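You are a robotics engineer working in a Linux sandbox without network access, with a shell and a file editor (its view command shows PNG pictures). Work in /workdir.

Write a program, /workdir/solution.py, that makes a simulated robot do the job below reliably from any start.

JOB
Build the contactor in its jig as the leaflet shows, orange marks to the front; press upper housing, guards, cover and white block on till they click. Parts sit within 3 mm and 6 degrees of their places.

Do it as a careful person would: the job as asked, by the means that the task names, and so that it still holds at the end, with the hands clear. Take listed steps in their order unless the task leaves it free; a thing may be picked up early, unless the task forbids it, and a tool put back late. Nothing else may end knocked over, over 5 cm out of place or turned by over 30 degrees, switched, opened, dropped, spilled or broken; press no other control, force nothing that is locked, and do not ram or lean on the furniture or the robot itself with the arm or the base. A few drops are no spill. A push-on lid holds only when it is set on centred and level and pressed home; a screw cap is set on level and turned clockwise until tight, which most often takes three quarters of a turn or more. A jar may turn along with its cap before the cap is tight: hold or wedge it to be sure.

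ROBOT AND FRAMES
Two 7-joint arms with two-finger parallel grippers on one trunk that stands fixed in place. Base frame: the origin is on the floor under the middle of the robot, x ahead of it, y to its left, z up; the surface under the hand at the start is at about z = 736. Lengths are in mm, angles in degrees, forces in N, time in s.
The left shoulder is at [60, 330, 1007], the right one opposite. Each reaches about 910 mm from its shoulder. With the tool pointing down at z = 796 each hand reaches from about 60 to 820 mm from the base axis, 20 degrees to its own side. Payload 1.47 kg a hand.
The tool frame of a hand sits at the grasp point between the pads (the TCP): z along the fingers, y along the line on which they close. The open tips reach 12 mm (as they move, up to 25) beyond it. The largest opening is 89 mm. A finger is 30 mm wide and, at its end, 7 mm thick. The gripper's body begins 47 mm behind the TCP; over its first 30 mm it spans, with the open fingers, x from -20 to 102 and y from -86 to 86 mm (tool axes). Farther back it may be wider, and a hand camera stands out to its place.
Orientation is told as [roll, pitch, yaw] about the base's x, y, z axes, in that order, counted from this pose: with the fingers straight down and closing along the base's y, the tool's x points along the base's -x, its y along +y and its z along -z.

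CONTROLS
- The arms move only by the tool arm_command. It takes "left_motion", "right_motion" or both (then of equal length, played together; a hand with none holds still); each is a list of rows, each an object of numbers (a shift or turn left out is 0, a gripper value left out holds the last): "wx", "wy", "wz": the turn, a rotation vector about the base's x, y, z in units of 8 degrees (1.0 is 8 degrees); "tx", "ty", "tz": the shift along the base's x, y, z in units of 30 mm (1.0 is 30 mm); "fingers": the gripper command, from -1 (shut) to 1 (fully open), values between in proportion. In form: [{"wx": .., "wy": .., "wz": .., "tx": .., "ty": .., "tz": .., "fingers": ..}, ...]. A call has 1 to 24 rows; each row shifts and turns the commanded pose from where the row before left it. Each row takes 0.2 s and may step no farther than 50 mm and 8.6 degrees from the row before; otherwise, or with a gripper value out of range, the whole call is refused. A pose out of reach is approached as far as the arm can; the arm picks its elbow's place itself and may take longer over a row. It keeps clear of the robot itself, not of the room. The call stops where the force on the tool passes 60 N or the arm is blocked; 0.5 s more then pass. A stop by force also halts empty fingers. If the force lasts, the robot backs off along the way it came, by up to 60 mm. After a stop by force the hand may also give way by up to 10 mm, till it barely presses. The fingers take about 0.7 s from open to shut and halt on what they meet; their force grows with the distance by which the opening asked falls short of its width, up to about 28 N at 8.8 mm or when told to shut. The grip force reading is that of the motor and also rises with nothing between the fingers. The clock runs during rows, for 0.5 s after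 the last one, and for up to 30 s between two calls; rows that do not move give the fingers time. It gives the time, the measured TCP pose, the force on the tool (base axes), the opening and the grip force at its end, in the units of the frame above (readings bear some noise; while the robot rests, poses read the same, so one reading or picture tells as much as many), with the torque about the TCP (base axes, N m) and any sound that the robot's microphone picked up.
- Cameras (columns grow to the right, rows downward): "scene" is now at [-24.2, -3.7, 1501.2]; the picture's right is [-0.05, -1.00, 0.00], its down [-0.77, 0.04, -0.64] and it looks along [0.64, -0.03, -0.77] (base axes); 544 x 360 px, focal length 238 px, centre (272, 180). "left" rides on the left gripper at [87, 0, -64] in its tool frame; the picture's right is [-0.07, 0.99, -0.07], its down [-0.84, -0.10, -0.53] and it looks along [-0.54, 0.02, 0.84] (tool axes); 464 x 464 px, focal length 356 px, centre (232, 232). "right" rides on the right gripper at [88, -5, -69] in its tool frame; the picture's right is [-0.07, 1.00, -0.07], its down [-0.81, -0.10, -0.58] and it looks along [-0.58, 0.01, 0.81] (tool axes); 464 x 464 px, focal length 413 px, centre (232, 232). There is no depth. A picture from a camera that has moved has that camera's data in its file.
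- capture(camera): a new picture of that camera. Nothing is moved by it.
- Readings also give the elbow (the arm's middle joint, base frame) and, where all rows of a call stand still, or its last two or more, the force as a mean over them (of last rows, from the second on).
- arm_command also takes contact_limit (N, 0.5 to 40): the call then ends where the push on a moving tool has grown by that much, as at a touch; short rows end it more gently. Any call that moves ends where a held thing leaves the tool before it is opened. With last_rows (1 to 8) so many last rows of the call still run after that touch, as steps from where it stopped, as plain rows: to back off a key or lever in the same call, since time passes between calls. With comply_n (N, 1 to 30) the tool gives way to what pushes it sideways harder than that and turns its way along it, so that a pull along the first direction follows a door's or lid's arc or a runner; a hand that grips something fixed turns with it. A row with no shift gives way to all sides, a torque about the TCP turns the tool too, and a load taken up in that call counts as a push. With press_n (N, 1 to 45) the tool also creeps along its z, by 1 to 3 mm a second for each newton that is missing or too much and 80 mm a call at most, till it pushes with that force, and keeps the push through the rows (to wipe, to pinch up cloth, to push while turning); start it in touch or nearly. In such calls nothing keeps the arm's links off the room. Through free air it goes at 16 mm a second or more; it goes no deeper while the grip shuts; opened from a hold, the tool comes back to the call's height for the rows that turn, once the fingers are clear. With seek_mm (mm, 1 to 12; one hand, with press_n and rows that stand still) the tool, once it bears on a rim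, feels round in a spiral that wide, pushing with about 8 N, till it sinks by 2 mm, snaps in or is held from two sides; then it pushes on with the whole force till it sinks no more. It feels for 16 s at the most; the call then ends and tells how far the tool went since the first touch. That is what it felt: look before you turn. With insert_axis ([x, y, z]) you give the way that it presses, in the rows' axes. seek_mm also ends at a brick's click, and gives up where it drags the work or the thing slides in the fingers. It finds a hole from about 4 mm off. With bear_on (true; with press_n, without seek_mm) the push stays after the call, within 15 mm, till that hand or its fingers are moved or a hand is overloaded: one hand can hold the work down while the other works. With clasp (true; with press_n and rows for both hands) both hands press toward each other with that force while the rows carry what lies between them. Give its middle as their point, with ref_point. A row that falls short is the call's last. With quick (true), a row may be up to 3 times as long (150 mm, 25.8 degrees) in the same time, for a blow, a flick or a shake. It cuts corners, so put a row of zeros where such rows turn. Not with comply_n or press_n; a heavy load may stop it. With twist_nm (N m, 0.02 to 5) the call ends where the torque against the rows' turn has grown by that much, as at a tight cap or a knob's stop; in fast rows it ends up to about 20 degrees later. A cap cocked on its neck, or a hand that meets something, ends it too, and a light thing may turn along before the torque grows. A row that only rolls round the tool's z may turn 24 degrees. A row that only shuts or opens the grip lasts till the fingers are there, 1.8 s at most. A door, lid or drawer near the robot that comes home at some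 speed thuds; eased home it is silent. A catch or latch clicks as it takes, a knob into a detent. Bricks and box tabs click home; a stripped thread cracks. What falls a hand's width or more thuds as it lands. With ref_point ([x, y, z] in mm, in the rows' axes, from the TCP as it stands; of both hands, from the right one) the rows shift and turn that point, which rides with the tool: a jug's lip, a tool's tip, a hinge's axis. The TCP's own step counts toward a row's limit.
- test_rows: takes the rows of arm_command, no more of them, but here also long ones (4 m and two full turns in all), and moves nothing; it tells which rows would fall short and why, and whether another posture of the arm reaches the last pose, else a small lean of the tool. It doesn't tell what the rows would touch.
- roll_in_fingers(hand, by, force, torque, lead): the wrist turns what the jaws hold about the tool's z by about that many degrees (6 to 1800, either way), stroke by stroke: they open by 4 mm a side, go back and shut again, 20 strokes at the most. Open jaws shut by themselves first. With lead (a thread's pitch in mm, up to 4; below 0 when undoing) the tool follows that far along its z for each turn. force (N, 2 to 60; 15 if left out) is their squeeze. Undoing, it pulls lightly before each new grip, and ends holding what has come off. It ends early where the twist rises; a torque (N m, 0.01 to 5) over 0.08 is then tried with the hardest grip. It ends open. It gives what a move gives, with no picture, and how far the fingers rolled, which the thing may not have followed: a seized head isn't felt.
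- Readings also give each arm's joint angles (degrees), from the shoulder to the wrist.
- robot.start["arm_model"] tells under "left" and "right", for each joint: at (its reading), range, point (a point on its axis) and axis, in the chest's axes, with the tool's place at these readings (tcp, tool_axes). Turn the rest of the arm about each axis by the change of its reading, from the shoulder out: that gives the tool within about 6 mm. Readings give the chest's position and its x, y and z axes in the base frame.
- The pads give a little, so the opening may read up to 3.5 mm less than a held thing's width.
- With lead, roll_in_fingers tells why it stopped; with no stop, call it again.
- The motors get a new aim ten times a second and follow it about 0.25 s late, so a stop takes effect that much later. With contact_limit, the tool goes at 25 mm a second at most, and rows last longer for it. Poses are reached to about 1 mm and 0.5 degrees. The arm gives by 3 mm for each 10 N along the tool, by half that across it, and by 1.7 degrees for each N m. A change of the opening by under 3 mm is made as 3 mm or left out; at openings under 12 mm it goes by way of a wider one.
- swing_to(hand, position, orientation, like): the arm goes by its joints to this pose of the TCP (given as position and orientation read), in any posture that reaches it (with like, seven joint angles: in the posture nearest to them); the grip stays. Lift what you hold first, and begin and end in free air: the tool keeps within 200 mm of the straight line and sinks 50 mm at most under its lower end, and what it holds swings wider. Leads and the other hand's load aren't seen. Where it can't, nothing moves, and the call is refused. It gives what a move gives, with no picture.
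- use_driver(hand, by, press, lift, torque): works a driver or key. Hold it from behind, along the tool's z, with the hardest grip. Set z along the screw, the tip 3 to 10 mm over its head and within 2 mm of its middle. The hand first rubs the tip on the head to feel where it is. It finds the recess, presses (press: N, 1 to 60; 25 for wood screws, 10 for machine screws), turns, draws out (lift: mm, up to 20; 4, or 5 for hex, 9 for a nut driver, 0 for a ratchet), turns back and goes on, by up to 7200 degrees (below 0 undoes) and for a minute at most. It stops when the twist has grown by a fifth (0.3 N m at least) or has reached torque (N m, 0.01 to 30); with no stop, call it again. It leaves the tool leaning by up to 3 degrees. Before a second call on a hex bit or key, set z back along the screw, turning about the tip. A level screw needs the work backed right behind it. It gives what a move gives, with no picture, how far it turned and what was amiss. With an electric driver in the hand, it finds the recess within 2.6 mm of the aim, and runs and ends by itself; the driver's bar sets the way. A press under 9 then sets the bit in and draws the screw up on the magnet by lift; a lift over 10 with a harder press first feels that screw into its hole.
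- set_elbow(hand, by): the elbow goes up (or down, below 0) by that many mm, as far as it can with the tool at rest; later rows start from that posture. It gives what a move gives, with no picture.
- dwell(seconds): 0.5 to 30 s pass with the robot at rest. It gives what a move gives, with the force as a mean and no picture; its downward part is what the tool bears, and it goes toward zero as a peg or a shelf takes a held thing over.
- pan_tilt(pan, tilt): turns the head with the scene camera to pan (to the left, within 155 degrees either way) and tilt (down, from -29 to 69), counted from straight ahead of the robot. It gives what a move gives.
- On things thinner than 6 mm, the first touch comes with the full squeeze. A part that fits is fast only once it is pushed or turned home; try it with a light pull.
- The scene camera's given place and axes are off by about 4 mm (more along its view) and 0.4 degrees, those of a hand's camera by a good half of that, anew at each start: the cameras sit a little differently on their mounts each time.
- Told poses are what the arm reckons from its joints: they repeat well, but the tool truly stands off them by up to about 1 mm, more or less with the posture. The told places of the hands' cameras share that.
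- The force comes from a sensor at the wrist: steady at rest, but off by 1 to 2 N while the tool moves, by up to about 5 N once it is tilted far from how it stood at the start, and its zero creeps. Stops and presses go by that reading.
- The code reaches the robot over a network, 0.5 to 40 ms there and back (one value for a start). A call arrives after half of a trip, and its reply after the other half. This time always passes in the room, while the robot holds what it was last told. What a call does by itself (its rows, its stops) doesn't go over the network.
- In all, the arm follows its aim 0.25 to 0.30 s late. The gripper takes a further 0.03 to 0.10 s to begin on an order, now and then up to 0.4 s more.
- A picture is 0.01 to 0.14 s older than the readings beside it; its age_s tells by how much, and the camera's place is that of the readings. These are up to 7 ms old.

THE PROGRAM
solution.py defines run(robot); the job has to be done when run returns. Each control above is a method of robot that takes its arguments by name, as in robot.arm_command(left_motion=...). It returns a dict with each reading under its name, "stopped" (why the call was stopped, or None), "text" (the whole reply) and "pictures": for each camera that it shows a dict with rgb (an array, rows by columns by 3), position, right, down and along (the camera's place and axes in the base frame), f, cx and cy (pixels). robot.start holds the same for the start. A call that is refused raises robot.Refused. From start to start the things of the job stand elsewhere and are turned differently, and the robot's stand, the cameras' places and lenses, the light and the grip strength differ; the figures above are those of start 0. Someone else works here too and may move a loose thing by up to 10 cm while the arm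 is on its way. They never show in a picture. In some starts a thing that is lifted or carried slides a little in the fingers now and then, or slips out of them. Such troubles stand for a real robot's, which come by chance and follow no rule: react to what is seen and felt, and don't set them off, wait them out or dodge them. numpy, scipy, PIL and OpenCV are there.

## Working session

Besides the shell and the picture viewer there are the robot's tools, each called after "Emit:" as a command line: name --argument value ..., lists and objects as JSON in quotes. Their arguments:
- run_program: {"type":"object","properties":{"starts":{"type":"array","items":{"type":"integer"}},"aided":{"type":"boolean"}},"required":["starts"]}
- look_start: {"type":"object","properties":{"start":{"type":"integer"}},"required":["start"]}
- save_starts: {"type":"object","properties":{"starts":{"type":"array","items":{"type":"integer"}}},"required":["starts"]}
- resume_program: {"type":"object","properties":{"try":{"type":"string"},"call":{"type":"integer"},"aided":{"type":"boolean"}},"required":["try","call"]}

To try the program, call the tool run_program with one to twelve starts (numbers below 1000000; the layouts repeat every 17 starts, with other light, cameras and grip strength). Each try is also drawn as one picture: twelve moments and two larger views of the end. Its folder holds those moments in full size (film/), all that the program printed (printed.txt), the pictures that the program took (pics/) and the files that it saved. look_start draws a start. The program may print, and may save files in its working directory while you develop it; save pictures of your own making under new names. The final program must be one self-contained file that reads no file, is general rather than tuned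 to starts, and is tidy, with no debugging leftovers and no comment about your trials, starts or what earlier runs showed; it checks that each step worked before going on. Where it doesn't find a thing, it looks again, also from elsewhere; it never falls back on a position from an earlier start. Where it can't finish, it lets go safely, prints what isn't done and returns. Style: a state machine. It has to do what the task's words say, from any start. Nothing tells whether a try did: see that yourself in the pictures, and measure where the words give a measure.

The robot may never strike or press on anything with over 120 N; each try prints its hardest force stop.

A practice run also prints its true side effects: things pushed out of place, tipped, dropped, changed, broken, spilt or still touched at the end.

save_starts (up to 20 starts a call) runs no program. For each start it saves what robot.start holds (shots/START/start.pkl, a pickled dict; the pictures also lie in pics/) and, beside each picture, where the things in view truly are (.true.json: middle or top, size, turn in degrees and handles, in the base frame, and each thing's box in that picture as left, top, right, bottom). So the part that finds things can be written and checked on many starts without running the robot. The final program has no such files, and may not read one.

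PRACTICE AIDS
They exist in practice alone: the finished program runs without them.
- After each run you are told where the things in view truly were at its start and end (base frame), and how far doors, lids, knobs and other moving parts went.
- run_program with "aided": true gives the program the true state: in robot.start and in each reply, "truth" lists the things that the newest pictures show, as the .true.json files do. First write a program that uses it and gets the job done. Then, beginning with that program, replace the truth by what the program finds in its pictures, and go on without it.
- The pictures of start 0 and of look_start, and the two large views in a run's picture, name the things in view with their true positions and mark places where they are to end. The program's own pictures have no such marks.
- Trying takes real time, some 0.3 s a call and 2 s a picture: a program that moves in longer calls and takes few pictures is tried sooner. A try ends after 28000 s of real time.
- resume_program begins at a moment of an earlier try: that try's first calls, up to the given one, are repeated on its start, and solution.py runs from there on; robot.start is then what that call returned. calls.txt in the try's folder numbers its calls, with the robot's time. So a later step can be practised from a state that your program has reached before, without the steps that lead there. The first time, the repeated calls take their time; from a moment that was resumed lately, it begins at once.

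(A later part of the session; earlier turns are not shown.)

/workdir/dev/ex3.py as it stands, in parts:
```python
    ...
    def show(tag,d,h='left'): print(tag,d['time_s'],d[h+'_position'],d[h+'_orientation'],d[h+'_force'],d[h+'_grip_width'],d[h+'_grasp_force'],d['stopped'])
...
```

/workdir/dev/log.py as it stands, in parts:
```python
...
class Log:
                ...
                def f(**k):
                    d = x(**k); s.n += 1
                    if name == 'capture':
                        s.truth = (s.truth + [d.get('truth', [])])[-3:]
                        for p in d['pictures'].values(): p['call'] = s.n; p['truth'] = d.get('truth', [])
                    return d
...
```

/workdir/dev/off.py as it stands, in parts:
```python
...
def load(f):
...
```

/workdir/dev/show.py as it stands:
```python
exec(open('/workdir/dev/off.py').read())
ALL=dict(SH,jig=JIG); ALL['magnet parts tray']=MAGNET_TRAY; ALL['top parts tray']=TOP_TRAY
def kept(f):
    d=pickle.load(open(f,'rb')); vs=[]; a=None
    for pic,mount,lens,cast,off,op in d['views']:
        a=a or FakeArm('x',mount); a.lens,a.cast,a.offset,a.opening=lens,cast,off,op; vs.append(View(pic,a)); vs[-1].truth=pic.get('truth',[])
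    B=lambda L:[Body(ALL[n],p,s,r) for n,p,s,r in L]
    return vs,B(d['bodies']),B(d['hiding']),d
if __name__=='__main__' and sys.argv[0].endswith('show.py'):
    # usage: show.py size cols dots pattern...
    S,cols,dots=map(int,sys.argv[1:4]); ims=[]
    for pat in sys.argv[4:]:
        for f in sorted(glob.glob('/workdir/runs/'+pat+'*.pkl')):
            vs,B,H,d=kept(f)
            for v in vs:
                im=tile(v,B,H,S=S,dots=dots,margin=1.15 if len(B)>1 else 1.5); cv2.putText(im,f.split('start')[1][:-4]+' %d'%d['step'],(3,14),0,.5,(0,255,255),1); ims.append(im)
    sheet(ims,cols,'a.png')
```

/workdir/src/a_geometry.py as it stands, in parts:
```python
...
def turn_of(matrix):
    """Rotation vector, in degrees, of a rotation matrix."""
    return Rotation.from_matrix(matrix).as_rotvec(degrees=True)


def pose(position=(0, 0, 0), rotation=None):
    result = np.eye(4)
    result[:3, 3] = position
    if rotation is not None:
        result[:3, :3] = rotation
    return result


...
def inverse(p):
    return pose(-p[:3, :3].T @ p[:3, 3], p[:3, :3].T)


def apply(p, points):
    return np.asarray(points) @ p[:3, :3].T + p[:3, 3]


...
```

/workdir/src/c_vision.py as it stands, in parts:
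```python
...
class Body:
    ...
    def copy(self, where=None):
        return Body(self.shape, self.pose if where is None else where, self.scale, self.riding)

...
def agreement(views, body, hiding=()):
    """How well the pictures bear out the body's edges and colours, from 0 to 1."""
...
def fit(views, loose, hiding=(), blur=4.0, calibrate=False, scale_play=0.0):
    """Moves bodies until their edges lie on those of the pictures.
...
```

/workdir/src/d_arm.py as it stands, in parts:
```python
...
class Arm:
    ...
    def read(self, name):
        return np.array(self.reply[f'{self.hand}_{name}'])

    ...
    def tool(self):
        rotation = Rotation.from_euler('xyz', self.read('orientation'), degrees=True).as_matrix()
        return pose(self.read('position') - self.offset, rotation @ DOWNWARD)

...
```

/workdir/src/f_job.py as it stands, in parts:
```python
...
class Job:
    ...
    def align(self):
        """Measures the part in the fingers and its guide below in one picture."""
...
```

```bash
cd /workdir && grep -n -B2 -A1 "out of reach" runs/01[01]_start*/log.txt | cut -c1-260 | head -70; python - <<'E'
import pickle
d=pickle.load(open('shots/0/start.pkl','rb'))
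import numpy as np
np.set_printoptions(precision=3,suppress=True,linewidth=150)
for h in ('left','right'):
    m=d['arm_model'][h]
    for k in m: print(h,k,np.array(m[k]).tolist())
print([k for k in d])
E
```

```text
runs/011_start1/log.txt-311-    #235 t524 r 23 [ 330.  -521.4 1020.9] F [0.1 0.1 0. ] w 88.50 j [ 23 -44 -44 133 -29  82 -97] 
runs/011_start1/log.txt-312-    #236 t529 l 18 [575.1 -48.1 855.6] F [-0.7 -0.1  0. ] w 88.50 j [ 175  -64 -107   76  -61   81  -85] 
runs/011_start1/log.txt:313:    #238 t531 l 14 [593.6 -45.8 855.9] F [-0.9  0.  -0.3] w 88.50 j [175 -80 -88  70 -81  95 -36]  left hand out of reach, approached as far as the arm can: row 7 (row 7: joint 1 at its end (1 is at the shoulder); short by 2.0 mm an
runs/011_start1/log.txt-314-close 0.56 contact bridge [591.0, -33.0, 746.0] err [0.2 0.1 1.2] -0.10 tilt 0.00 0
--
runs/011_start1/log.txt-507-grip 0.15
runs/011_start1/log.txt-508-    #382 t789 r 4 [ 607.7 -100.6  811.1] F [ 0.7 -0.3 -0.7] w 30.00 j [ 166  -50 -132   86  -30   66   64] 
runs/011_start1/log.txt:509:    #383 t792 r 13 [618.9  46.6 894.7] F [ 0.6 -0.3 -1. ] w 30.00 j [176 -74 -93  61 -66  89 124]  right hand out of reach, approached as far as the arm can: row 9 (row 9: joint 1 at its end (1 is at the shoulder); short by 11.0 mm 
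runs/011_start1/log.txt-510-align 0.65 0.68 [-0.9 -0.1  0.6] [0.5 0.3 0.1] guide [-0.2 -0.4 -0. ]
runs/011_start1/log.txt-511-held auxiliary block [617.0, 50.0, 870.0] err [0.2 0.4 0.6] 0.03 tilt 0.22 0
runs/011_start1/log.txt:512:    #385 t792 r 19 ('contact_limit', 5) [619.2  47.1 894.5] F [ 0.8 -0.3 -0.5] w 30.00 j [176 -74 -93  61 -66  89 125]  right hand out of reach, approached as far as the arm can: row 1 (row 1: joint 1 at its end (1 is at the shoulde
runs/011_start1/log.txt-513-    #386 t798 r 24 ('contact_limit', 4) [626.4  54.  890.1] F [ 0.7 -0.1 -1. ] w 30.00 j [175 -77 -90  62 -72  88 133] 
runs/011_start1/log.txt-514-    #387 t803 r 24 ('contact_limit', 4) [634.5  58.6 886.2] F [ 0.7 -0.5 -0.9] w 30.00 j [175 -79 -89  62 -74  86 140] 
runs/011_start1/log.txt:515:    #388 t804 r 6 ('contact_limit', 4) [635.6  58.7 886. ] F [ 0.4 -0.3 -0.9] w 30.00 j [175 -79 -89  62 -74  86 141]  right hand out of reach, approached as far as the arm can: row 3 (row 3: joint 1 at its end (1 is at the shoulder
runs/011_start1/log.txt-516-  lower [ 11.9 -50.2   3.7]
--
runs/011_start1/log.txt-522-insert 0 [51.4  7.7 -1.3]
runs/011_start1/log.txt-523-    #392 t809 r 2 [634.9  57.8 879.6] F [ 0.7 -0.4 -0.4] w 35.00 j [175 -79 -90  63 -74  86 141] 
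runs/011_start1/log.txt:524:    #393 t810 r 5 [635.3  56.4 889.8] F [ 0.4 -0.3 -0.5] w 35.00 j [175 -78 -89  62 -74  86 142]  right hand out of reach, approached as far as the arm can: row 2 (row 2: joint 1 at its end (1 is at the shoulder); short by 5.0 mm an
runs/011_start1/log.txt:525:    #394 t811 r 5 [635.9  55.1 898.5] F [ 0.6 -0.1 -0.7] w 88.90 j [175 -77 -89  62 -73  87 142]  right hand out of reach, approached as far as the arm can: row 1 (row 1: joint 1 at its end (1 is at the shoulder); short by 9.0 mm an
runs/011_start1/log.txt:526:    #396 t812 r 16 [637.   52.7 907. ] F [ 0.6 -0.1 -0.4] w 88.90 j [175 -76 -89  61 -73  88 142]  right hand out of reach, approached as far as the arm can: row 2 (row 2: joint 1 at its end (1 is at the shoulder); short by 6.0 mm a
runs/011_start1/log.txt-527-built 0.05 auxiliary block [675.0, -171.0, 752.0] err [-49.2 280.4 108.1] -16.71 tilt 1.51 180
--
runs/011_start2/log.txt-224-grip 0.21
runs/011_start2/log.txt-225-    #176 t362 l 5 [638.3 140.5 841.1] F [-0.3 -0.4 -0.4] w 56.40 j [ 46  52 -36  70  12  78 -57] 
runs/011_start2/log.txt:226:    #177 t364 l 24 [634.5  81.3 882.5] F [-0.1  0.1 -0.5] w 56.40 j [ 31  71 -33  20  24 110 -21]  left hand out of reach, approached as far as the arm can: row 7 (row 7: the arm is stretched; short by 15.0 mm and 8.0 degrees)
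runs/011_start2/log.txt-227-align 0.78 0.00 [-0.4 -0.   0.6] [ 0.   0.1 -0.1] guide [0. 0. 0.]
runs/011_start2/log.txt-228-held upper housing [628.0, 87.0, 861.0] err [-0.8  0.5  0.6] 0.08 tilt 0.57 0
runs/011_start2/log.txt:229:    #179 t365 l 24 ('contact_limit', 5) [632.9  78.6 881.8] F [-0.4  0.  -0.4] w 56.40 j [ 32  70 -33  22  24 110 -19]  left hand out of reach, approached as far as the arm can: row 2 (row 2: the arm is stretched; short by 5.0 mm an
runs/011_start2/log.txt:230:    #180 t366 l 24 ('contact_limit', 5) [631.5  75.6 881.6] F [-0.2 -0.1 -0.2] w 56.40 j [ 32  70 -33  23  25 110 -17]  left hand out of reach, approached as far as the arm can: row 2 (row 2: the arm is stretched; short by 5.0 mm an
runs/011_start2/log.txt:231:    #181 t367 l 24 ('contact_limit', 5) [629.7  71.5 881.4] F [-0.3 -0.1 -0.2] w 56.40 j [ 32  69 -29  24  22 109 -14]  left hand out of reach, approached as far as the arm can: row 2 (row 2: the arm is stretched; short by 4.0 mm an
runs/011_start2/log.txt-232-    #182 t368 l 2 ('contact_limit', 5) [629.6  72.  877.2] F [-0.1  0.1 -0.4] w 56.40 j [ 32  68 -28  27  21 107 -15] 
runs/011_start2/log.txt-233-    #183 t374 l 24 ('contact_limit', 4) [624.2  51.8 869. ] F [ 0.   0.1 -1. ] w 56.40 j [ 28  70 -12  22  12 108   3] 
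runs/011_start2/log.txt:234:    #184 t376 l 24 ('contact_limit', 4) [622.6  44.4 867.5] F [-0.1  0.  -0.6] w 56.40 j [ 27  70  -8  21  10 108   8]  left hand out of reach, approached as far as the arm can: row 8 (row 8: the arm is stretched; short by 3.0 mm an
runs/011_start2/log.txt:235:    #185 t379 l 24 ('contact_limit', 4) [620.7  31.7 862.7] F [-0.2  0.1 -0.3] w 56.40 j [ 26  71  -4  21   9 106  17]  left hand out of reach, approached as far as the arm can: row 14 (row 14: the arm is stretched; short by 3.0 mm 
runs/011_start2/log.txt-236-    #186 t385 l 24 ('contact_limit', 4) [620.4   5.3 856.3] F [-0.2  0.1 -0.6] w 56.40 j [ 25  71   5  22   5 103  34] 
--
runs/011_start7/log.txt-4-    #6 t20 l 15 [612.4  12.2 968.2] F [ 0.1  0.  -0.1] w 74.80 j [ 175  -50 -116   66  -44   87 -114] 
runs/011_start7/log.txt-5-    #8 t22 l 5 [692.   52.7 868.6] F [0.  0.2 0.1] w 74.80 j [ 176  -74 -106   45  -54   89 -128] 
runs/011_start7/log.txt:6:    #10 t26 l 17 [700.5  46.6 868. ] F [-0.6  0.2  0.3] w 74.80 j [175 -78 -93  51 -80  93 -21]  left hand out of reach, approached as far as the arm can: row 14 (row 14: joint 1 at its end (1 is at the shoulder); short by 2.0 mm and 
runs/011_start7/log.txt:7:    #12 t30 l 19 [671.3  64.3 968.5] F [ 0.  -0.1 -0.2] w 74.80 j [175 -69 -88  57 -86 106 103]  left hand out of reach, approached as far as the arm can: row 16 (row 16: joint 1 at its end (1 is at the shoulder); short by 5.0 mm and 
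runs/011_start7/log.txt-8-    #14 t32 l 5 [673.5  60.1 865.8] F [-0.2  0.  -0.1] w 74.80 j [169 -80 -88  61 -82  97 116] 
--
runs/011_start7/log.txt-41-close 0.86 lower housing [728.0, -138.0, 756.0] err [-0.   0.9  1.7] 0.05 tilt 0.00 0
runs/011_start7/log.txt-42-plan 3.9 grip 2.2 right 55.82 69.82 [-0.3  0.  -1.   6.5  0.  32.5] True
runs/011_start7/log.txt:43:    #43 t128 r 24 [ 727.5 -154.8  845. ] F [-0.1  0.2  0. ] w 69.90 j [ 19  73 -26  22  25  93   2]  right hand out of reach, approached as far as the arm can: row 11 (row 11: the arm is stretched; short by 3.0 mm and 8.0 degrees)
runs/011_start7/log.txt:44:    #44 t128 r 14 ('contact_limit', 5) [ 726.5 -154.2  843.2] F [ 0.   0.4 -0.1] w 69.90 j [ 19  72 -21  24  20  92  -2]  right hand out of reach, approached as far as the arm can: row 1 (row 1: the arm is stretched; short by 2.0 mm 
runs/011_start7/log.txt-45-hover 0.89 [-0.6  0.1  0. ] [-34.3  -6.8 -38.6]
runs/011_start7/log.txt:46:    #46 t130 r 24 ('contact_limit', 4) [ 724.3 -152.4  838. ] F [-0.3  0.   0.1] w 69.90 j [ 19  74 -21  21  19  94  -8]  right hand out of reach, approached as far as the arm can: row 3 (row 3: the arm is stretched; short by 3.0 mm 
runs/011_start7/log.txt-47-    #47 t131 r 5 ('contact_limit', 4) [ 723.2 -148.   826.3] F [ 0.   0.4 -0.2] w 69.90 j [ 22  67 -16  35  10  85 -23] 
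--
runs/011_start7/log.txt-60-close 0.85 lower housing [728.0, -138.0, 756.0] err [0.  0.8 1.9] 0.06 tilt 0.00 0
runs/011_start7/log.txt-61-plan 3.9 grip 2.2 right 55.82 69.82 [-0.3  0.  -1.   6.5  0.  32.5] True
runs/011_start7/log.txt:62:    #60 t163 r 24 [ 727.2 -154.6  845.9] F [-0.1  0.3  0.3] w 69.90 j [ 17  73 -13  21  13  93   4]  right hand out of reach, approached as far as the arm can: row 11 (row 11: the arm is stretched; short by 3.0 mm and 8.0 degrees)
runs/011_start7/log.txt:63:    #61 t164 r 14 ('contact_limit', 5) [ 724.6 -152.3  840.1] F [-0.1  0.5 -0.5] w 69.90 j [ 17  73 -11  22  10  93  -7]  right hand out of reach, approached as far as the arm can: row 2 (row 2: the arm is stretched; short by 3.0 mm 
runs/011_start7/log.txt-64-hover 0.88 [-0.4 -0.6 -0. ] [-31.   -7.9 -36.1]
--
runs/011_start7/log.txt-69-grip -0.22
runs/011_start7/log.txt-70-    #66 t173 r 4 [ 724.7 -130.5  812. ] F [-0.2  0.3 -0.7] w 55.60 j [ 22  57  -2  57 -15  67 -83] 
runs/011_start7/log.txt:71:    #67 t175 r 24 [ 718.8 -109.8  832.2] F [-0.1  0.2 -0.1] w 55.60 j [ 24  74  -5  22  -9  90 -64]  right hand out of reach, approached as far as the arm can: row 5 (row 5: the arm is stretched; short by 6.0 mm and 7.0 degrees)
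runs/011_start7/log.txt:72:    #68 t176 r 5 [ 717.1 -109.4  831.9] F [-0.2  0.   0.1] w 55.60 j [ 24  76  -6  18  -8  92 -64]  right hand out of reach, approached as far as the arm can: row 1 (row 1: the arm is stretched; short by 7.0 mm and 7.0 degrees)
runs/011_start7/log.txt-73-align 0.73 0.00 [-2.2  0.   0.3] [0.5 0.1 2.7] guide [ 0.  0. -0.]
runs/011_start7/log.txt-74-held lower housing [717.0, -117.0, 811.0] err [ 0.3 -1.2  2.2] 0.18 tilt 0.35 0
runs/011_start7/log.txt:75:    #70 t177 r 24 ('contact_limit', 5) [ 714.3 -106.9  830.5] F [-0.1  0.1 -0.3] w 55.60 j [ 24  74  -6  22  -7  91 -60]  right hand out of reach, approached as far as the arm can: row 2 (row 2: the arm is stretched; short by 3.0 mm 
runs/011_start7/log.txt:76:    #71 t178 r 18 ('contact_limit', 5) [ 711.5 -106.1  830.3] F [-0.1  0.1 -0.1] w 55.60 j [ 25  74  -6  22  -7  92 -58]  right hand out of reach, approached as far as the arm can: row 1 (row 1: the arm is stretched; short by 3.0 mm 
runs/011_start7/log.txt-77-    #72 t183 r 24 ('contact_limit', 4) [693.8 -93.6 821.1] F [-0.3  0.2 -0.2] w 55.60 j [ 26  76 -10  19   0  95 -39] 
--
runs/011_start7/log.txt-279-    #217 t447 l 2 [683.   45.5 813.1] F [ 0.9 -0.2 -0.3] w 60.80 j [173 -82 -94  57 -82  91 -26] 
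runs/011_start7/log.txt-280-    #218 t448 l 5 [682.4  45.5 843.1] F [ 0.3 -0.2 -1. ] w 60.80 j [174 -80 -93  56 -80  94 -26] 
runs/011_start7/log.txt:281:    #219 t449 l 5 [687.4  45.7 877.9] F [ 0.5 -0.2 -0.4] w 88.80 j [176 -77 -92  51 -79  96 -28]  left hand out of reach, approached as far as the arm can: row 2 (row 2: joint 1 at its end (1 is at the shoulder); short by 6.0 mm and
left at [73.08, -23.18, -41.21, 114.95, -15.13, 83.21, -143.93]
left range [[-175.0, 175.0], [-116.0, 118.0], [-175.0, 175.0], [-3.0, 181.0], [-175.0, 175.0], [-95.0, 178.0], [-175.0, 175.0]]
left point [[60.0, 330.0, 0.0], [60.0, 330.0, 0.0], [26.4, 440.3, 269.4], [70.1, 415.7, 284.9], [364.0, 226.4, 318.3], [364.0, 226.4, 318.3], [425.3, 181.7, 221.3]]
left axis [[0.0, 0.0, -1.0], [0.9567, 0.291, 0.0], [0.1145, -0.3765, -0.9193], [0.5435, 0.7983, -0.2593], [-0.8023, 0.5849, 0.1192], [0.5891, 0.808, -0.0002], [0.001, -0.0005, 1.0]]
left slides [False, False, False, False, False, False, False]
left tcp [425.2, 181.8, 71.5]
left tool_axes [[-1.0, 0.0004, 0.001], [0.0004, 1.0, 0.0005], [-0.001, 0.0005, -1.0]]
right at [66.14, -16.82, -36.77, 119.81, -10.38, 74.07, -146.58]
right range [[-175.0, 175.0], [-116.0, 118.0], [-175.0, 175.0], [-3.0, 181.0], [-175.0, 175.0], [-95.0, 178.0], [-175.0, 175.0]]
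right point [[60.0, -330.0, 0.0], [60.0, -330.0, 0.0], [25.7, -407.6, 280.5], [70.7, -383.4, 292.6], [370.7, -202.1, 271.9], [370.7, -202.1, 271.9], [434.1, -160.2, 174.8]]
right axis [[0.0, 0.0, 1.0], [-0.9145, 0.4045, 0.0], [-0.1171, -0.2647, 0.9572], [-0.5008, 0.848, 0.1732], [0.8023, 0.5299, -0.2747], [-0.5511, 0.8344, 0.0], [-0.0001, -0.0001, -1.0]]
right slides [False, False, False, False, False, False, False]
right tcp [434.1, -160.2, 25.0]
right tool_axes [[-1.0, -0.0004, 0.0001], [-0.0004, 1.0, -0.0001], [-0.0001, -0.0001, -1.0]]
['stopped', 'text', 'time_s', 'left_position', 'left_orientation', 'left_force', 'left_ft_torque', 'left_grip_width', 'left_grasp_force', 'left_joint angles', 'left_elbow', 'right_position', 'right_orientation', 'right_force', 'right_ft_torque', 'right_grip_width', 'right_grasp_force', 'right_joint angles', 'right_elbow', 'chest position', 'chest axes', 'head pan, tilt', 'pictures', 'arm_model']
```

```bash
cd /workdir && for r in 011_start1 011_start2; do echo $r; grep '^    #[0-9]' runs/$r/log.txt | sed -E "s/ +/ /g; s/F \[[^]]*\] w [0-9.]+ //; s/\('contact_limit', [0-9]\) //; s/\.[0-9]*//g" | cut -c1-80 | head -34; done; python - <<'E'
import pickle,numpy as np
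L=pickle.load(open('/workdir/dev/layouts.pkl','rb'))
for n in sorted(L):
    J,s,T,fl=L[n]
    print(n%17,J[:2,3].round(),[(t['name'][:3],t['centre'][:2]) for t in T if 'parts tray' in t['name']])
E
```

```text
011_start1
 #1 t3 l 13 [ 329 520 1020] j [ 34 -52 -48 133 -36 88 -89] 
 #2 t6 r 13 [ 329 -520 1019] j [ -14 -31 -17 136 -9 74 -117] 
 #5 t17 r 18 [521 132 947] j [ 33 41 20 63 -13 78 -127] 
 #7 t18 r 5 [598 107 864] j [ 24 57 23 51 -7 75 -141] 
 #9 t23 r 17 [634 130 860] j [ 39 57 -1 50 1 65 -30] 
 #11 t27 r 18 [629 58 969] j [ 53 48 -28 53 6 77 86] 
 #13 t29 r 5 [635 71 859] j [ 44 57 -19 51 16 73 81] 
 #15 t32 r 9 [ 623 -226 955] j [ 40 25 -37 92 16 69 91] 
 #17 t36 r 18 [719 -95 964] j [ 25 47 -12 51 9 77 -14] 
 #19 t40 r 18 [561 -56 955] j [ 22 20 8 93 -3 67 -119] 
 #21 t63 r 13 [ 329 -520 1020] j [ -10 -32 -21 135 -11 75 -115] 
 #22 t66 l 14 [546 74 961] j [ 76 26 -59 97 24 70 -150] 
 #24 t68 l 5 [638 112 872] j [ 35 58 -41 53 42 98 -159] 
 #26 t72 l 17 [645 98 870] j [ 62 56 -64 79 50 76 -55] 
 #28 t77 l 18 [626 137 984] j [ 73 63 -92 79 51 89 61] 
 #30 t78 l 5 [629 139 870] j [ 69 65 -81 87 64 83 54] 
 #32 t82 l 9 [541 424 971] j [ 61 56 -101 107 55 89 63] 
 #34 t86 l 18 [668 345 971] j [ 41 47 -70 76 44 85 -33] 
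 #36 t90 l 17 [538 275 970] j [ 76 7 -72 114 7 65 -127] 
 #38 t119 l 19 [655 386 862] j [ 42 53 -67 90 51 72 -28] 
 #40 t122 l 14 [642 359 862] j [ 41 42 -56 95 38 64 -110] 
 #42 t124 l 2 [633 380 842] j [ 39 42 -55 98 39 61 -113] 
 #43 t127 l 12 [634 379 791] j [ 37 47 -51 100 43 56 -115] 
 #45 t129 l 9 [634 379 770] j [ 36 48 -49 100 45 54 -116] 
 #46 t131 l 2 [634 379 770] j [ 36 48 -49 100 45 54 -116] 
 #47 t132 l 4 [634 380 806] j [ 38 45 -53 99 42 57 -115] 
 #48 t137 l 24 [624 113 833] j [ 70 64 -74 88 63 77 84] 
 #49 t139 l 4 [625 112 794] j [ 69 67 -72 89 66 74 82] 
 #51 t140 l 4 [623 113 787] j [ 69 68 -72 89 66 73 82] 
 #52 t143 l 11 [624 112 777 ] j [ 69 68 -71 89 67 72 82] TOUCH
 #53 t144 l 2 [624 113 776] j [ 69 68 -70 89 67 72 82] 
 #54 t146 l 5 [623 113 807] j [ 69 66 -72 89 64 74 83] 
 #55 t148 l 5 [615 132 867] j [ 71 60 -78 91 60 79 82] 
 #57 t151 l 14 [644 120 868] j [ 62 55 -65 82 50 75 -1] 
011_start2
 #1 t3 l 13 [ 329 520 1020] j [ 4 -35 -31 135 -18 77 -108] 
 #2 t6 r 13 [ 330 -520 1020 ] j [ 33 -51 -48 133 -35 87 -90] 
 #5 t17 l 18 [ 535 -160 960] j [ 44 46 5 51 -4 81 -134] 
 #7 t19 l 5 [ 608 -136 861] j [ 31 57 11 50 4 68 -148] 
 #9 t23 l 17 [ 614 -167 864] j [ 49 57 -14 52 14 61 -35] 
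 #11 t27 l 18 [ 612 -117 971] j [ 62 54 -42 47 19 78 84] 
 #13 t29 l 5 [ 623 -134 860] j [ 54 61 -34 49 32 70 77] 
 #15 t33 l 10 [587 179 972] j [ 64 25 -58 97 22 71 87] 
 #17 t37 l 17 [656 51 972] j [ 40 43 -27 58 19 83 -17] 
 #19 t41 l 17 [512 55 972 ] j [ 41 11 -11 103 2 66 -125] 
 #21 t59 l 13 [ 330 520 1020] j [ 9 -37 -35 134 -20 78 -105] 
 #22 t62 r 12 [ 554 -149 969 ] j [ 76 22 -65 102 21 69 -152] 
 #24 t64 r 6 [ 643 -183 869] j [ 32 54 -42 61 40 95 -163] 
 #26 t69 r 17 [ 620 -147 872] j [ 67 52 -69 92 50 73 -57] 
 #28 t73 r 18 [ 638 -160 982] j [ 69 65 -92 76 52 91 62] 
 #30 t75 r 5 [ 635 -167 873] j [ 67 66 -82 88 65 84 55] 
 #32 t78 r 10 [ 575 -463 978] j [ 49 57 -96 97 56 92 67] 
 #34 t82 r 18 [ 656 -376 978] j [ 41 47 -73 78 44 86 -32] 
 #36 t87 r 18 [ 541 -349 978 ] j [ 72 9 -78 112 10 66 -132] 
 #38 t119 r 18 [ 659 -314 866] j [ 49 54 -69 89 52 74 -23] 
 #40 t123 r 14 [ 642 -319 866] j [ 46 43 -59 95 40 66 -108] 
 #42 t126 r 2 [ 652 -326 846] j [ 43 46 -56 93 42 64 -109] 
 #43 t129 r 12 [ 653 -326 795] j [ 41 50 -53 94 46 59 -112] 
 #45 t131 r 7 [ 652 -326 778] j [ 40 52 -51 94 46 58 -112] 
 #46 t133 r 2 [ 653 -326 778] j [ 40 52 -51 94 46 58 -112] 
 #47 t134 r 4 [ 652 -326 809] j [ 42 48 -53 94 44 60 -111] 
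 #48 t137 r 10 [ 621 -160 800] j [ 58 48 -53 96 44 58 -95] 
 #50 t138 r 4 [ 621 -160 795] j [ 58 49 -52 96 44 58 -95] 
 #51 t142 r 12 [ 621 -160 784] j [ 57 49 -51 96 45 57 -96] TOUCH
 #52 t143 r 2 [ 621 -160 784] j [ 57 49 -51 96 45 57 -96] 
 #53 t144 r 5 [ 621 -160 814] j [ 58 46 -53 96 42 59 -95] 
 #54 t146 r 4 [ 611 -154 872] j [ 63 41 -58 96 38 65 -92] 
 #56 t149 r 14 [ 627 -150 872] j [ 66 53 -69 90 51 74 -7] 
 #58 t159 r 7 [ 513 -334 869] j [ 79 44 -89 125 50 65 -10] 
0 [637.  13.] [('top', [631.0, -259.0]), ('mag', [615.0, 286.0])]
1 [623. 112.] [('mag', [579.0, 350.0]), ('top', [639.0, -124.0])]
2 [ 622. -160.] [('top', [583.0, 95.0]), ('mag', [592.0, -396.0])]
3 [639. -37.] [('top', [659.0, 206.0]), ('mag', [650.0, -274.0])]
4 [643.  11.] [('mag', [630.0, 261.0]), ('top', [646.0, -224.0])]
5 [623. -44.] [('mag', [586.0, -282.0]), ('top', [612.0, 256.0])]
6 [585. -44.] [('mag', [494.0, -259.0]), ('top', [552.0, 204.0])]
7 [683.  45.] [('top', [562.0, 235.0]), ('mag', [708.0, -212.0])]
8 [615. -63.] [('top', [571.0, 205.0]), ('mag', [528.0, -321.0])]
9 [604. -47.] [('mag', [609.0, -286.0]), ('top', [512.0, 249.0])]
10 [610.  52.] [('top', [649.0, -236.0]), ('mag', [633.0, 311.0])]
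11 [643.  34.] [('mag', [639.0, -238.0]), ('top', [582.0, 315.0])]
12 [590.  20.] [('mag', [644.0, -249.0]), ('top', [592.0, 303.0])]
13 [691.  29.] [('top', [587.0, 249.0])]
14 [636.   3.] [('top', [572.0, -267.0]), ('mag', [595.0, 305.0])]
15 [ 622. -102.] [('top', [600.0, 183.0]), ('mag', [564.0, -358.0])]
16 [551. -25.] [('top', [579.0, 298.0]), ('mag', [506.0, -265.0])]
```

View /workdir/runs/011_start1/film.png

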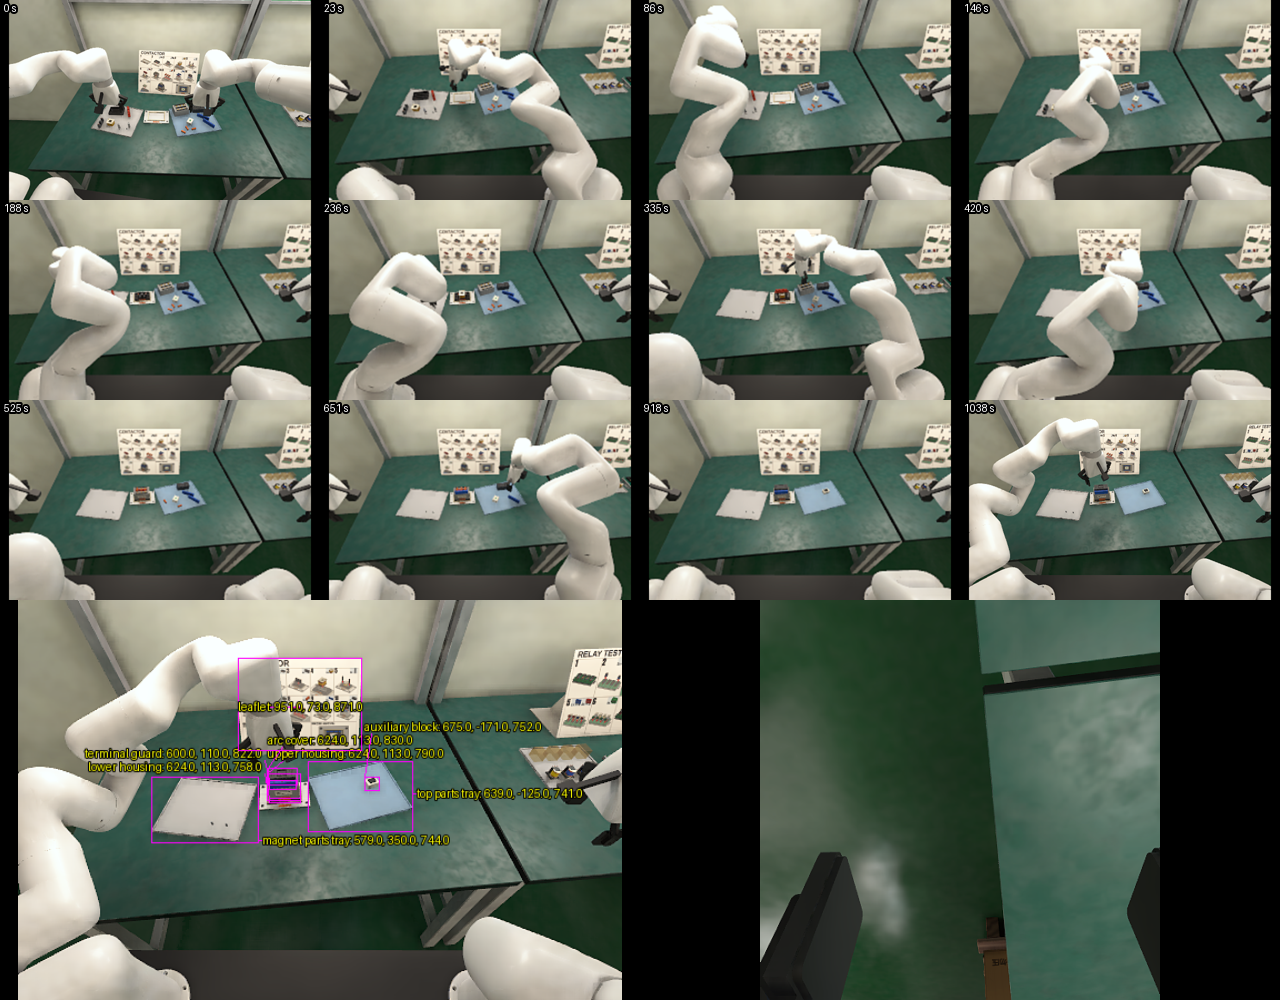

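```bash
cd /workdir && for r in 011_start1 011_start13 011_start7 011_start2; do echo $r; grep -E '^jig' runs/$r/log.txt; grep -E '^(built|seated)' runs/$r/log.txt | sed -E 's/ +/ /g; s/\[[0-9.]+, [-0-9.]+, [0-9.]+\]//; s/\[ /[/g' | paste - - | sed -E 's/built //; s/(lower|laminated|contactor|return|contact|terminal|arc) //' | cut -c1-110 | head -21; done | head -75; cat > dev/t19.py <<'E'
exec(open('/workdir/dev/show.py').read())
def one(f):
    (v,),(seen,guide),H,d=kept(f); prior=seen.copy(d['prior']); out=[]
    down=-v.tool[2,:3]
    for s in (0,3,6,9):
        b=prior.copy(pose(down*s)@prior.pose)
        fit([v],[(b,pose(Z*15),(3,0.5,0.4 if s==0 else 3,1,4,1))],blur=4)
        m=b.pose@inverse(prior.pose); sh=apply(m,Z*15)-Z*15
        out.append('%.2f(%4.1f %4.1f %4.1f)'%(agreement([v],b),sh[0],sh[2],turn_of(m[:3,:3])[1]))
    return f.split('start')[1][:-10].ljust(8)+' %2d '%d['step']+' '.join(out)
if __name__=='__main__':
    from multiprocessing import Pool
    print(*Pool(2).map(one,sorted(glob.glob('runs/'+sys.argv[1]+'/k*align.pkl'))),sep='\n')
E
python dev/t19.py 011_start13
```

```text
011_start1
jig [624.4 112.2 746.8] -84.48 100.16 0.89 0.95 [-0.8  0.3 -0.1]
jig [624.3 112.7 746.2] -84.52 100.28 0.83 0.90 [-2.6 -0.1  7.5]
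0.82 housing  err [-0.3 -0.6 1.3] -0.02 tilt 0.33 0	seated? [-0.3 0.5 -0.3] 1.08 0.47
0.69 core  err [-0.3 -0.4 1.5] -0.09 tilt 0.79 0	seated? [0.5 0. 0.3] 0.99 0.82
0.82 coil  err [0.3 -0.8 1.1] 0.24 tilt 0.76 0	seated? [0.7 -0.2 -0.1] 1.02 0.77
0.71 spring  err [0.2 0.2 0.8] -8.20 tilt 1.10 0	seated? [0.3 1. -0.2] 1.33 1.10
0.47 spring  err [0. -0.6 1.8] -4.01 tilt 2.02 0	seated? [0.9 0. 0.8] 1.61 2.02
0.74 armature  err [0.5 -0.4 1.2] 0.41 tilt 0.65 0	seated? [0.7 0.3 0.2] 1.05 0.67
0.83 upper housing  err [-0.5 -1.1 0.5] 0.34 tilt 0.12 0	seated? [-0.3 -0.3 0.3] 0.61 0.16
0.81 upper housing  err [-0.1 -0.2 0.8] 0.35 tilt 0.25 0	seated? [-0.9 0.5 -0.4] 1.34 0.26
0.67 bridge  err [-0. -0. 0.9] 0.16 tilt 0.09 0	seated? [0.8 0.5 0.1] 1.00 0.26
0.64 bridge  err [0.3 -0.6 1.3] 0.93 tilt 1.18 0	seated? [0.7 -0.1 0.5] 0.98 1.32
0.66 bridge  err [-0.2 -0.6 1.2] 0.43 tilt 0.79 0	seated? [0.1 -0.5 0.4] 0.76 0.79
0.89 guard  err [0.2 -0.3 0.2] -0.47 tilt 0.42 0	seated? [0.7 -0. 0.4] 0.96 0.46
0.89 guard  err [-0.2 -0.9 0.9] -0.35 tilt 0.38 0	seated? [0.3 -0.6 -0.9] 1.33 0.48
0.81 guard  err [0.5 -0.9 0.4] 0.55 tilt 0.16 0	seated? [1.1 -0.1 0.6] 1.38 0.22
0.90 guard  err [0. -0.5 1.3] -0.47 tilt 0.25 0	seated? [0.7 0.3 -0.6] 1.00 0.28
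0.83 cover  err [0.3 -0.4 0.5] 0.42 tilt 0.18 0	seated? [1.2 -0.4 0.3] 1.45 0.21
0.79 cover  err [-0.1 -0.4 0.5] 0.42 tilt 0.60 0	seated? [0.8 0.6 -0.7] 1.59 0.61
0.05 auxiliary block  err [-49.2 280.4 108.1] -16.71 tilt 1.51 180	
011_start13
jig [677.2  25.3 751.5] -79.52 94.90 0.89 0.91 [-3.6  2.5  2.3]
jig [676.   25.6 752.4] -79.62 94.65 0.89 0.95 [ 0.8  1.  -3.3]
0.80 housing  err [0.7 -0. -0.1] 0.41 tilt 0.40 0	seated? [0. -0.1 -0.2] 0.54 0.41
0.73 core  err [1.2 -0.1 0.2] 0.36 tilt 0.64 0	seated? [0.2 -0.5 -0. ] 0.73 0.65
0.79 coil  err [1. -0.8 0.4] 0.25 tilt 0.36 0	seated? [0.5 0.6 0.6] 1.12 0.36
0.67 spring  err [-0.2 0. -0.2] -10.81 tilt 1.69 0	seated? [0.2 0.5 0.2] 1.20 1.69
0.69 spring  err [0.2 0.5 -1. ] 0.16 tilt 0.87 0	seated? [-0.2 0.8 -0.6] 1.32 0.87
0.72 armature  err [1.1 -0.2 0.7] -0.35 tilt 0.49 0	seated? [-0.1 0. 0.7] 0.83 0.64
0.79 upper housing  err [0.2 0.1 0.2] 0.60 tilt 0.29 0	seated? [-0.2 -0.7 1.3] 1.83 0.35
0.80 upper housing  err [0.4 -0.2 0.2] 0.47 tilt 0.26 0	seated? [-0.1 -0. 0.3] 0.67 0.42
0.63 bridge  err [0.5 0.4 1.1] -0.62 tilt 1.13 0	seated? [-1.3 0.5 1.1] 1.91 1.46
0.60 bridge  err [0.6 -0.4 0.8] -0.16 tilt 3.64 0	seated? [0.4 -1.1 0.8] 1.97 3.66
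0.60 bridge  err [0.2 -0. 0.7] -0.24 tilt 1.00 0	seated? [-0.3 0.1 0.8] 0.98 1.12
0.87 guard  err [0.3 -0.1 0.2] 0.69 tilt 0.60 0	seated? [0.6 0.1 1.5] 2.03 0.64
0.87 guard  err [0.7 -0.3 -0.3] 0.61 tilt 0.56 0	seated? [0. -0.1 -0. ] 0.37 0.57
0.89 guard  err [0.3 0.3 0.2] 0.43 tilt 1.26 0	seated? [0.9 0.3 1.5] 2.15 1.26
0.91 guard  err [-0.1 -0. -0.1] 0.56 tilt 0.35 0	seated? [0.5 -0. 0.2] 0.77 0.38
0.80 cover  err [0.1 0.3 -0.3] -0.03 tilt 0.72 0	seated? [0.3 -0.8 1. ] 1.69 0.74
0.81 cover  err [0.8 -0.3 -0.7] -0.13 tilt 0.54 0	seated? [-0.1 -0.4 -0.4] 0.90 0.54
0.79 auxiliary block  err [0.1 -0.3 0.2] -0.18 tilt 0.52 0	seated? [-0.7 -0.7 1.7] 2.20 0.52
0.79 auxiliary block  err [0.4 -0.1 -0. ] -0.21 tilt 0.58 0	seated? [-0.4 -0.5 0.5] 0.99 0.59
011_start7
jig [683.   45.7 751.6] -75.92 96.01 0.91 0.92 [-0.3 -0.3 -0.4]
jig [682.2  46.5 749.8] -75.83 96.47 0.89 0.92 [-0.2  0.9 -2.1]
0.80 housing  err [-0.3 0.7 1.7] 0.19 tilt 0.08 0	seated? [0.1 0.7 -0.6] 1.09 0.22
0.74 core  err [-0.1 -0. 1.3] 0.41 tilt 0.51 0	seated? [-0. -1.3 -1.3] 2.03 0.54
0.82 coil  err [0.2 -0.1 3.1] 0.42 tilt 0.19 0	seated? [0.9 -0.8 -0.2] 1.23 0.19
0.78 spring  err [0. -0.1 3. ] 4.90 tilt 1.38 0	seated? [0.4 0.1 -0.1] 0.91 1.38
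0.72 spring  err [0.6 0.1 3. ] 13.12 tilt 1.03 0	seated? [0.7 -0. 0. ] 1.09 1.03
0.32 armature  err [-0.3 2.6 -0.8] -1.31 tilt 2.45 5	seated? [-0.7 -1.5 0.4] 2.98 2.71
0.85 upper housing  err [-0.6 0. 1. ] 0.18 tilt 0.29 0	seated? [-0.9 -0.3 -0.6] 1.35 0.30
0.79 upper housing  err [0.2 -0.1 1.4] 0.20 tilt 0.37 0	seated? [-1.1 0.6 -1.2] 2.09 0.39
0.65 bridge  err [0.2 0.1 1.9] 0.44 tilt 0.32 0	seated? [0.8 0. -0.2] 0.87 0.44
0.65 bridge  err [-0.1 0.2 1.7] -0.17 tilt 0.18 0	seated? [-0.4 -0.3 -0.3] 0.67 0.53
0.64 bridge  err [-0.3 0.9 -0.2] -0.19 tilt 0.83 0	seated? [-0.1 2.2 -2.3] 3.37 0.86
0.87 guard  err [0.1 -0.1 0.5] 0.40 tilt 0.51 0	seated? [0.4 -0.3 -1.4] 1.76 0.54
0.88 guard  err [-0.5 0.7 -0.1] 0.26 tilt 0.60 0	seated? [-0.2 -0.5 -3. ] 3.41 0.60
0.88 guard  err [-0.3 0.5 0.3] 0.31 tilt 0.51 0	seated? [0.5 -0.3 -2.7] 3.04 0.52
0.87 guard  err [-0.6 0.5 0.1] 0.10 tilt 0.50 0	seated? [0.5 -0.2 -2.8] 3.22 0.56
0.88 guard  err [-0. -0.1 0. ] 0.24 tilt 0.39 0	seated? [0.8 0.3 -1.9] 2.31 0.39
0.87 guard  err [-0.2 0.4 0.1] 0.40 tilt 0.52 0	seated? [0.7 -0.2 -2.8] 3.17 0.53
011_start2
jig [ 621.3 -161.4  750.8] -94.32 96.88 0.87 0.93 [ 0.6  1.7 -2.1]
jig [ 621.5 -160.7  750.2] -94.23 97.36 0.91 0.87 [ 1.3 -0.5  3.5]
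0.81 housing  err [-0.9 -0.3 1. ] -0.12 tilt 0.33 0	seated? [0. 0.6 0. ] 0.80 0.37
0.74 core  err [-0.2 0.6 2. ] -0.44 tilt 0.59 0	seated? [-0.6 0.3 0.8] 1.20 0.68
0.78 coil  err [0. 0.4 2.1] 0.50 tilt 0.22 0	seated? [0.2 0.3 1.1] 1.29 0.22
0.79 spring  err [0. -0.1 1.9] -11.09 tilt 0.72 0	seated? [0.5 0.5 1.1] 1.40 0.72
0.68 spring  err [-0.3 -0.4 0.8] 8.14 tilt 1.12 0	seated? [0. 0.6 0. ] 1.04 1.12
0.72 armature  err [-0.7 -0.4 2.4] -0.37 tilt 0.64 0	seated? [-0.2 0.2 1.5] 1.92 0.66
0.36 upper housing  err [-0.1 -4.3 -2.4] 0.53 tilt 2.65 3	seated? [-0.1 1. 0.1] 3.48 2.74
0.33 upper housing  err [0.3 -3.3 -1.6] 0.49 tilt 6.05 3	seated? [0.3 2.1 0.9] 7.88 6.08
13/k007   0 0.36( 1.1  0.2 -0.0) 0.73(-1.1  7.2  0.5) 0.73(-1.2  7.4  0.6) 0.58( 0.7  6.9 -0.0)
13/k008   0 0.47( 0.7  0.3 -2.5) 0.64(-0.7  6.1  1.5) 0.76(-1.6  7.4  0.5) 0.63( 0.0  7.1 -0.3)
13/k012   0 0.40(-0.9  0.2 -0.1) 0.37( 0.1  0.5  0.3) 0.34( 2.5  4.2  0.3) 0.30( 2.3  6.2  1.5)
13/k016   1 0.68(-0.3  0.1  0.1) 0.50( 0.9  1.2 -0.1) 0.40( 0.5  3.7 -1.0) 0.26( 1.5  6.1  3.2)
13/k024   2 0.66( 0.3  0.3 -0.1) 0.67( 0.0  0.6 -0.1) 0.22(-1.0  4.2 -3.6) 0.07( 0.7  6.7  7.2)
13/k028   3 0.40( 0.2  0.0 -1.5) 0.48(-0.7  4.2 -3.9) 0.37(-1.5  6.6 -4.9) 0.19(-0.9  9.8  0.2)
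13/k032   4 0.46( 1.3  0.0 -3.2) 0.46(-1.0  2.7 -2.4) 0.29(-0.2  5.5  1.6) 0.25(-0.2  8.2  2.5)
13/k036   5 0.74(-0.3 -0.2  0.5) 0.55( 1.7  0.6  0.2) 0.40( 3.6  1.3  1.8) 0.37( 4.0  4.1  4.3)
13/k040   6 0.25(-0.6  0.3 -0.9) 0.80(-0.8  4.5  0.5) 0.80(-0.8  4.5  0.5) 0.19( 1.2  8.2 -1.5)
13/k041   6 0.25(-0.5  0.3 -0.5) 0.80(-0.6  4.4  0.7) 0.80(-0.6  4.4  0.7) 0.18( 0.8  8.6 -1.7)
13/k042   6 0.27( 0.1  0.2 -1.9) 0.80(-0.5  4.3  0.8) 0.80(-0.5  4.3  0.8) 0.18( 1.3  8.2 -1.2)
13/k043   6 0.34(-0.0  0.5 -3.0) 0.80(-0.5  4.2  1.3) 0.80(-0.5  4.2  1.3) 0.17( 0.2  8.9 -1.8)
13/k044   6 0.38(-0.2  0.5 -2.2) 0.80(-0.5  4.1  2.3) 0.80(-0.5  4.1  2.3) 0.16( 0.2  8.7 -0.9)
13/k047   6 0.81(-0.6  0.1  0.3) 0.56(-0.5  0.7 -0.8) 0.15(-0.2  5.0 -2.4) 0.08(-0.6  9.0  0.6)
13/k052   7 0.61(-0.8 -0.0  0.1) 0.23( 1.6  3.7 -0.0) 0.22( 1.4  5.4 -0.6) 0.22( 0.9  5.8 -0.1)
13/k056   8 0.47(-0.5  0.2 -0.1) 0.48(-2.3  2.0  1.2) 0.15( 0.5  5.6 -0.5) 0.14( 0.5  7.2 -0.3)
13/k060   9 0.39(-0.4 -0.0 -0.3) 0.16(-0.7  4.3 -2.1) 0.10(-0.8  8.0 -2.0) 0.10(-1.4  8.4 -0.6)
13/k064  10 0.85(-1.2  0.5  1.1) 0.35(-1.5  1.6 -4.0) 0.24(-0.9  6.6  1.0) 0.14(-0.0 10.3  6.6)
13/k069  11 0.90(-0.7  0.4  1.6) 0.91(-0.8  0.5  1.7) 0.24(-1.1  7.6  0.8) 0.25(-1.1  7.8  2.5)
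13/k074  12 0.41( 1.2  0.2 -0.7) 0.68(-0.9  4.1  0.6) 0.70(-1.0  4.3  0.6) 0.47( 0.5  5.8  2.9)
13/k075  12 0.45( 1.1  0.3 -1.7) 0.68(-1.4  4.1  0.9) 0.69(-1.4  4.1  0.9) 0.46( 1.3  5.3  2.5)
13/k076  12 0.51( 0.6  0.3 -1.4) 0.73(-1.9  4.0  1.7) 0.66(-1.6  4.4  0.7) 0.47( 1.4  5.2  2.7)
13/k077  12 0.54( 0.1  0.3 -0.8) 0.75(-2.2  3.8  2.4) 0.68(-1.9  4.2  1.4) 0.40( 0.7  6.4 -0.5)
13/k078  12 0.54( 0.0  0.2 -0.5) 0.74(-2.2  3.6  2.7) 0.55(-0.6  4.2  0.0) 0.34( 0.0  6.8  1.9)
13/k081  12 0.71(-1.0  0.0  0.2) 0.53(-0.0  1.2  1.1) 0.51(-0.0  2.2  2.0) 0.25( 1.5  6.0  0.2)
13/k086  13 0.67(-0.9  0.1  0.3) 0.23( 0.1  2.8 -0.4) 0.15(-0.0  5.1 -0.6) 0.13( 0.8  8.4  0.5)
```

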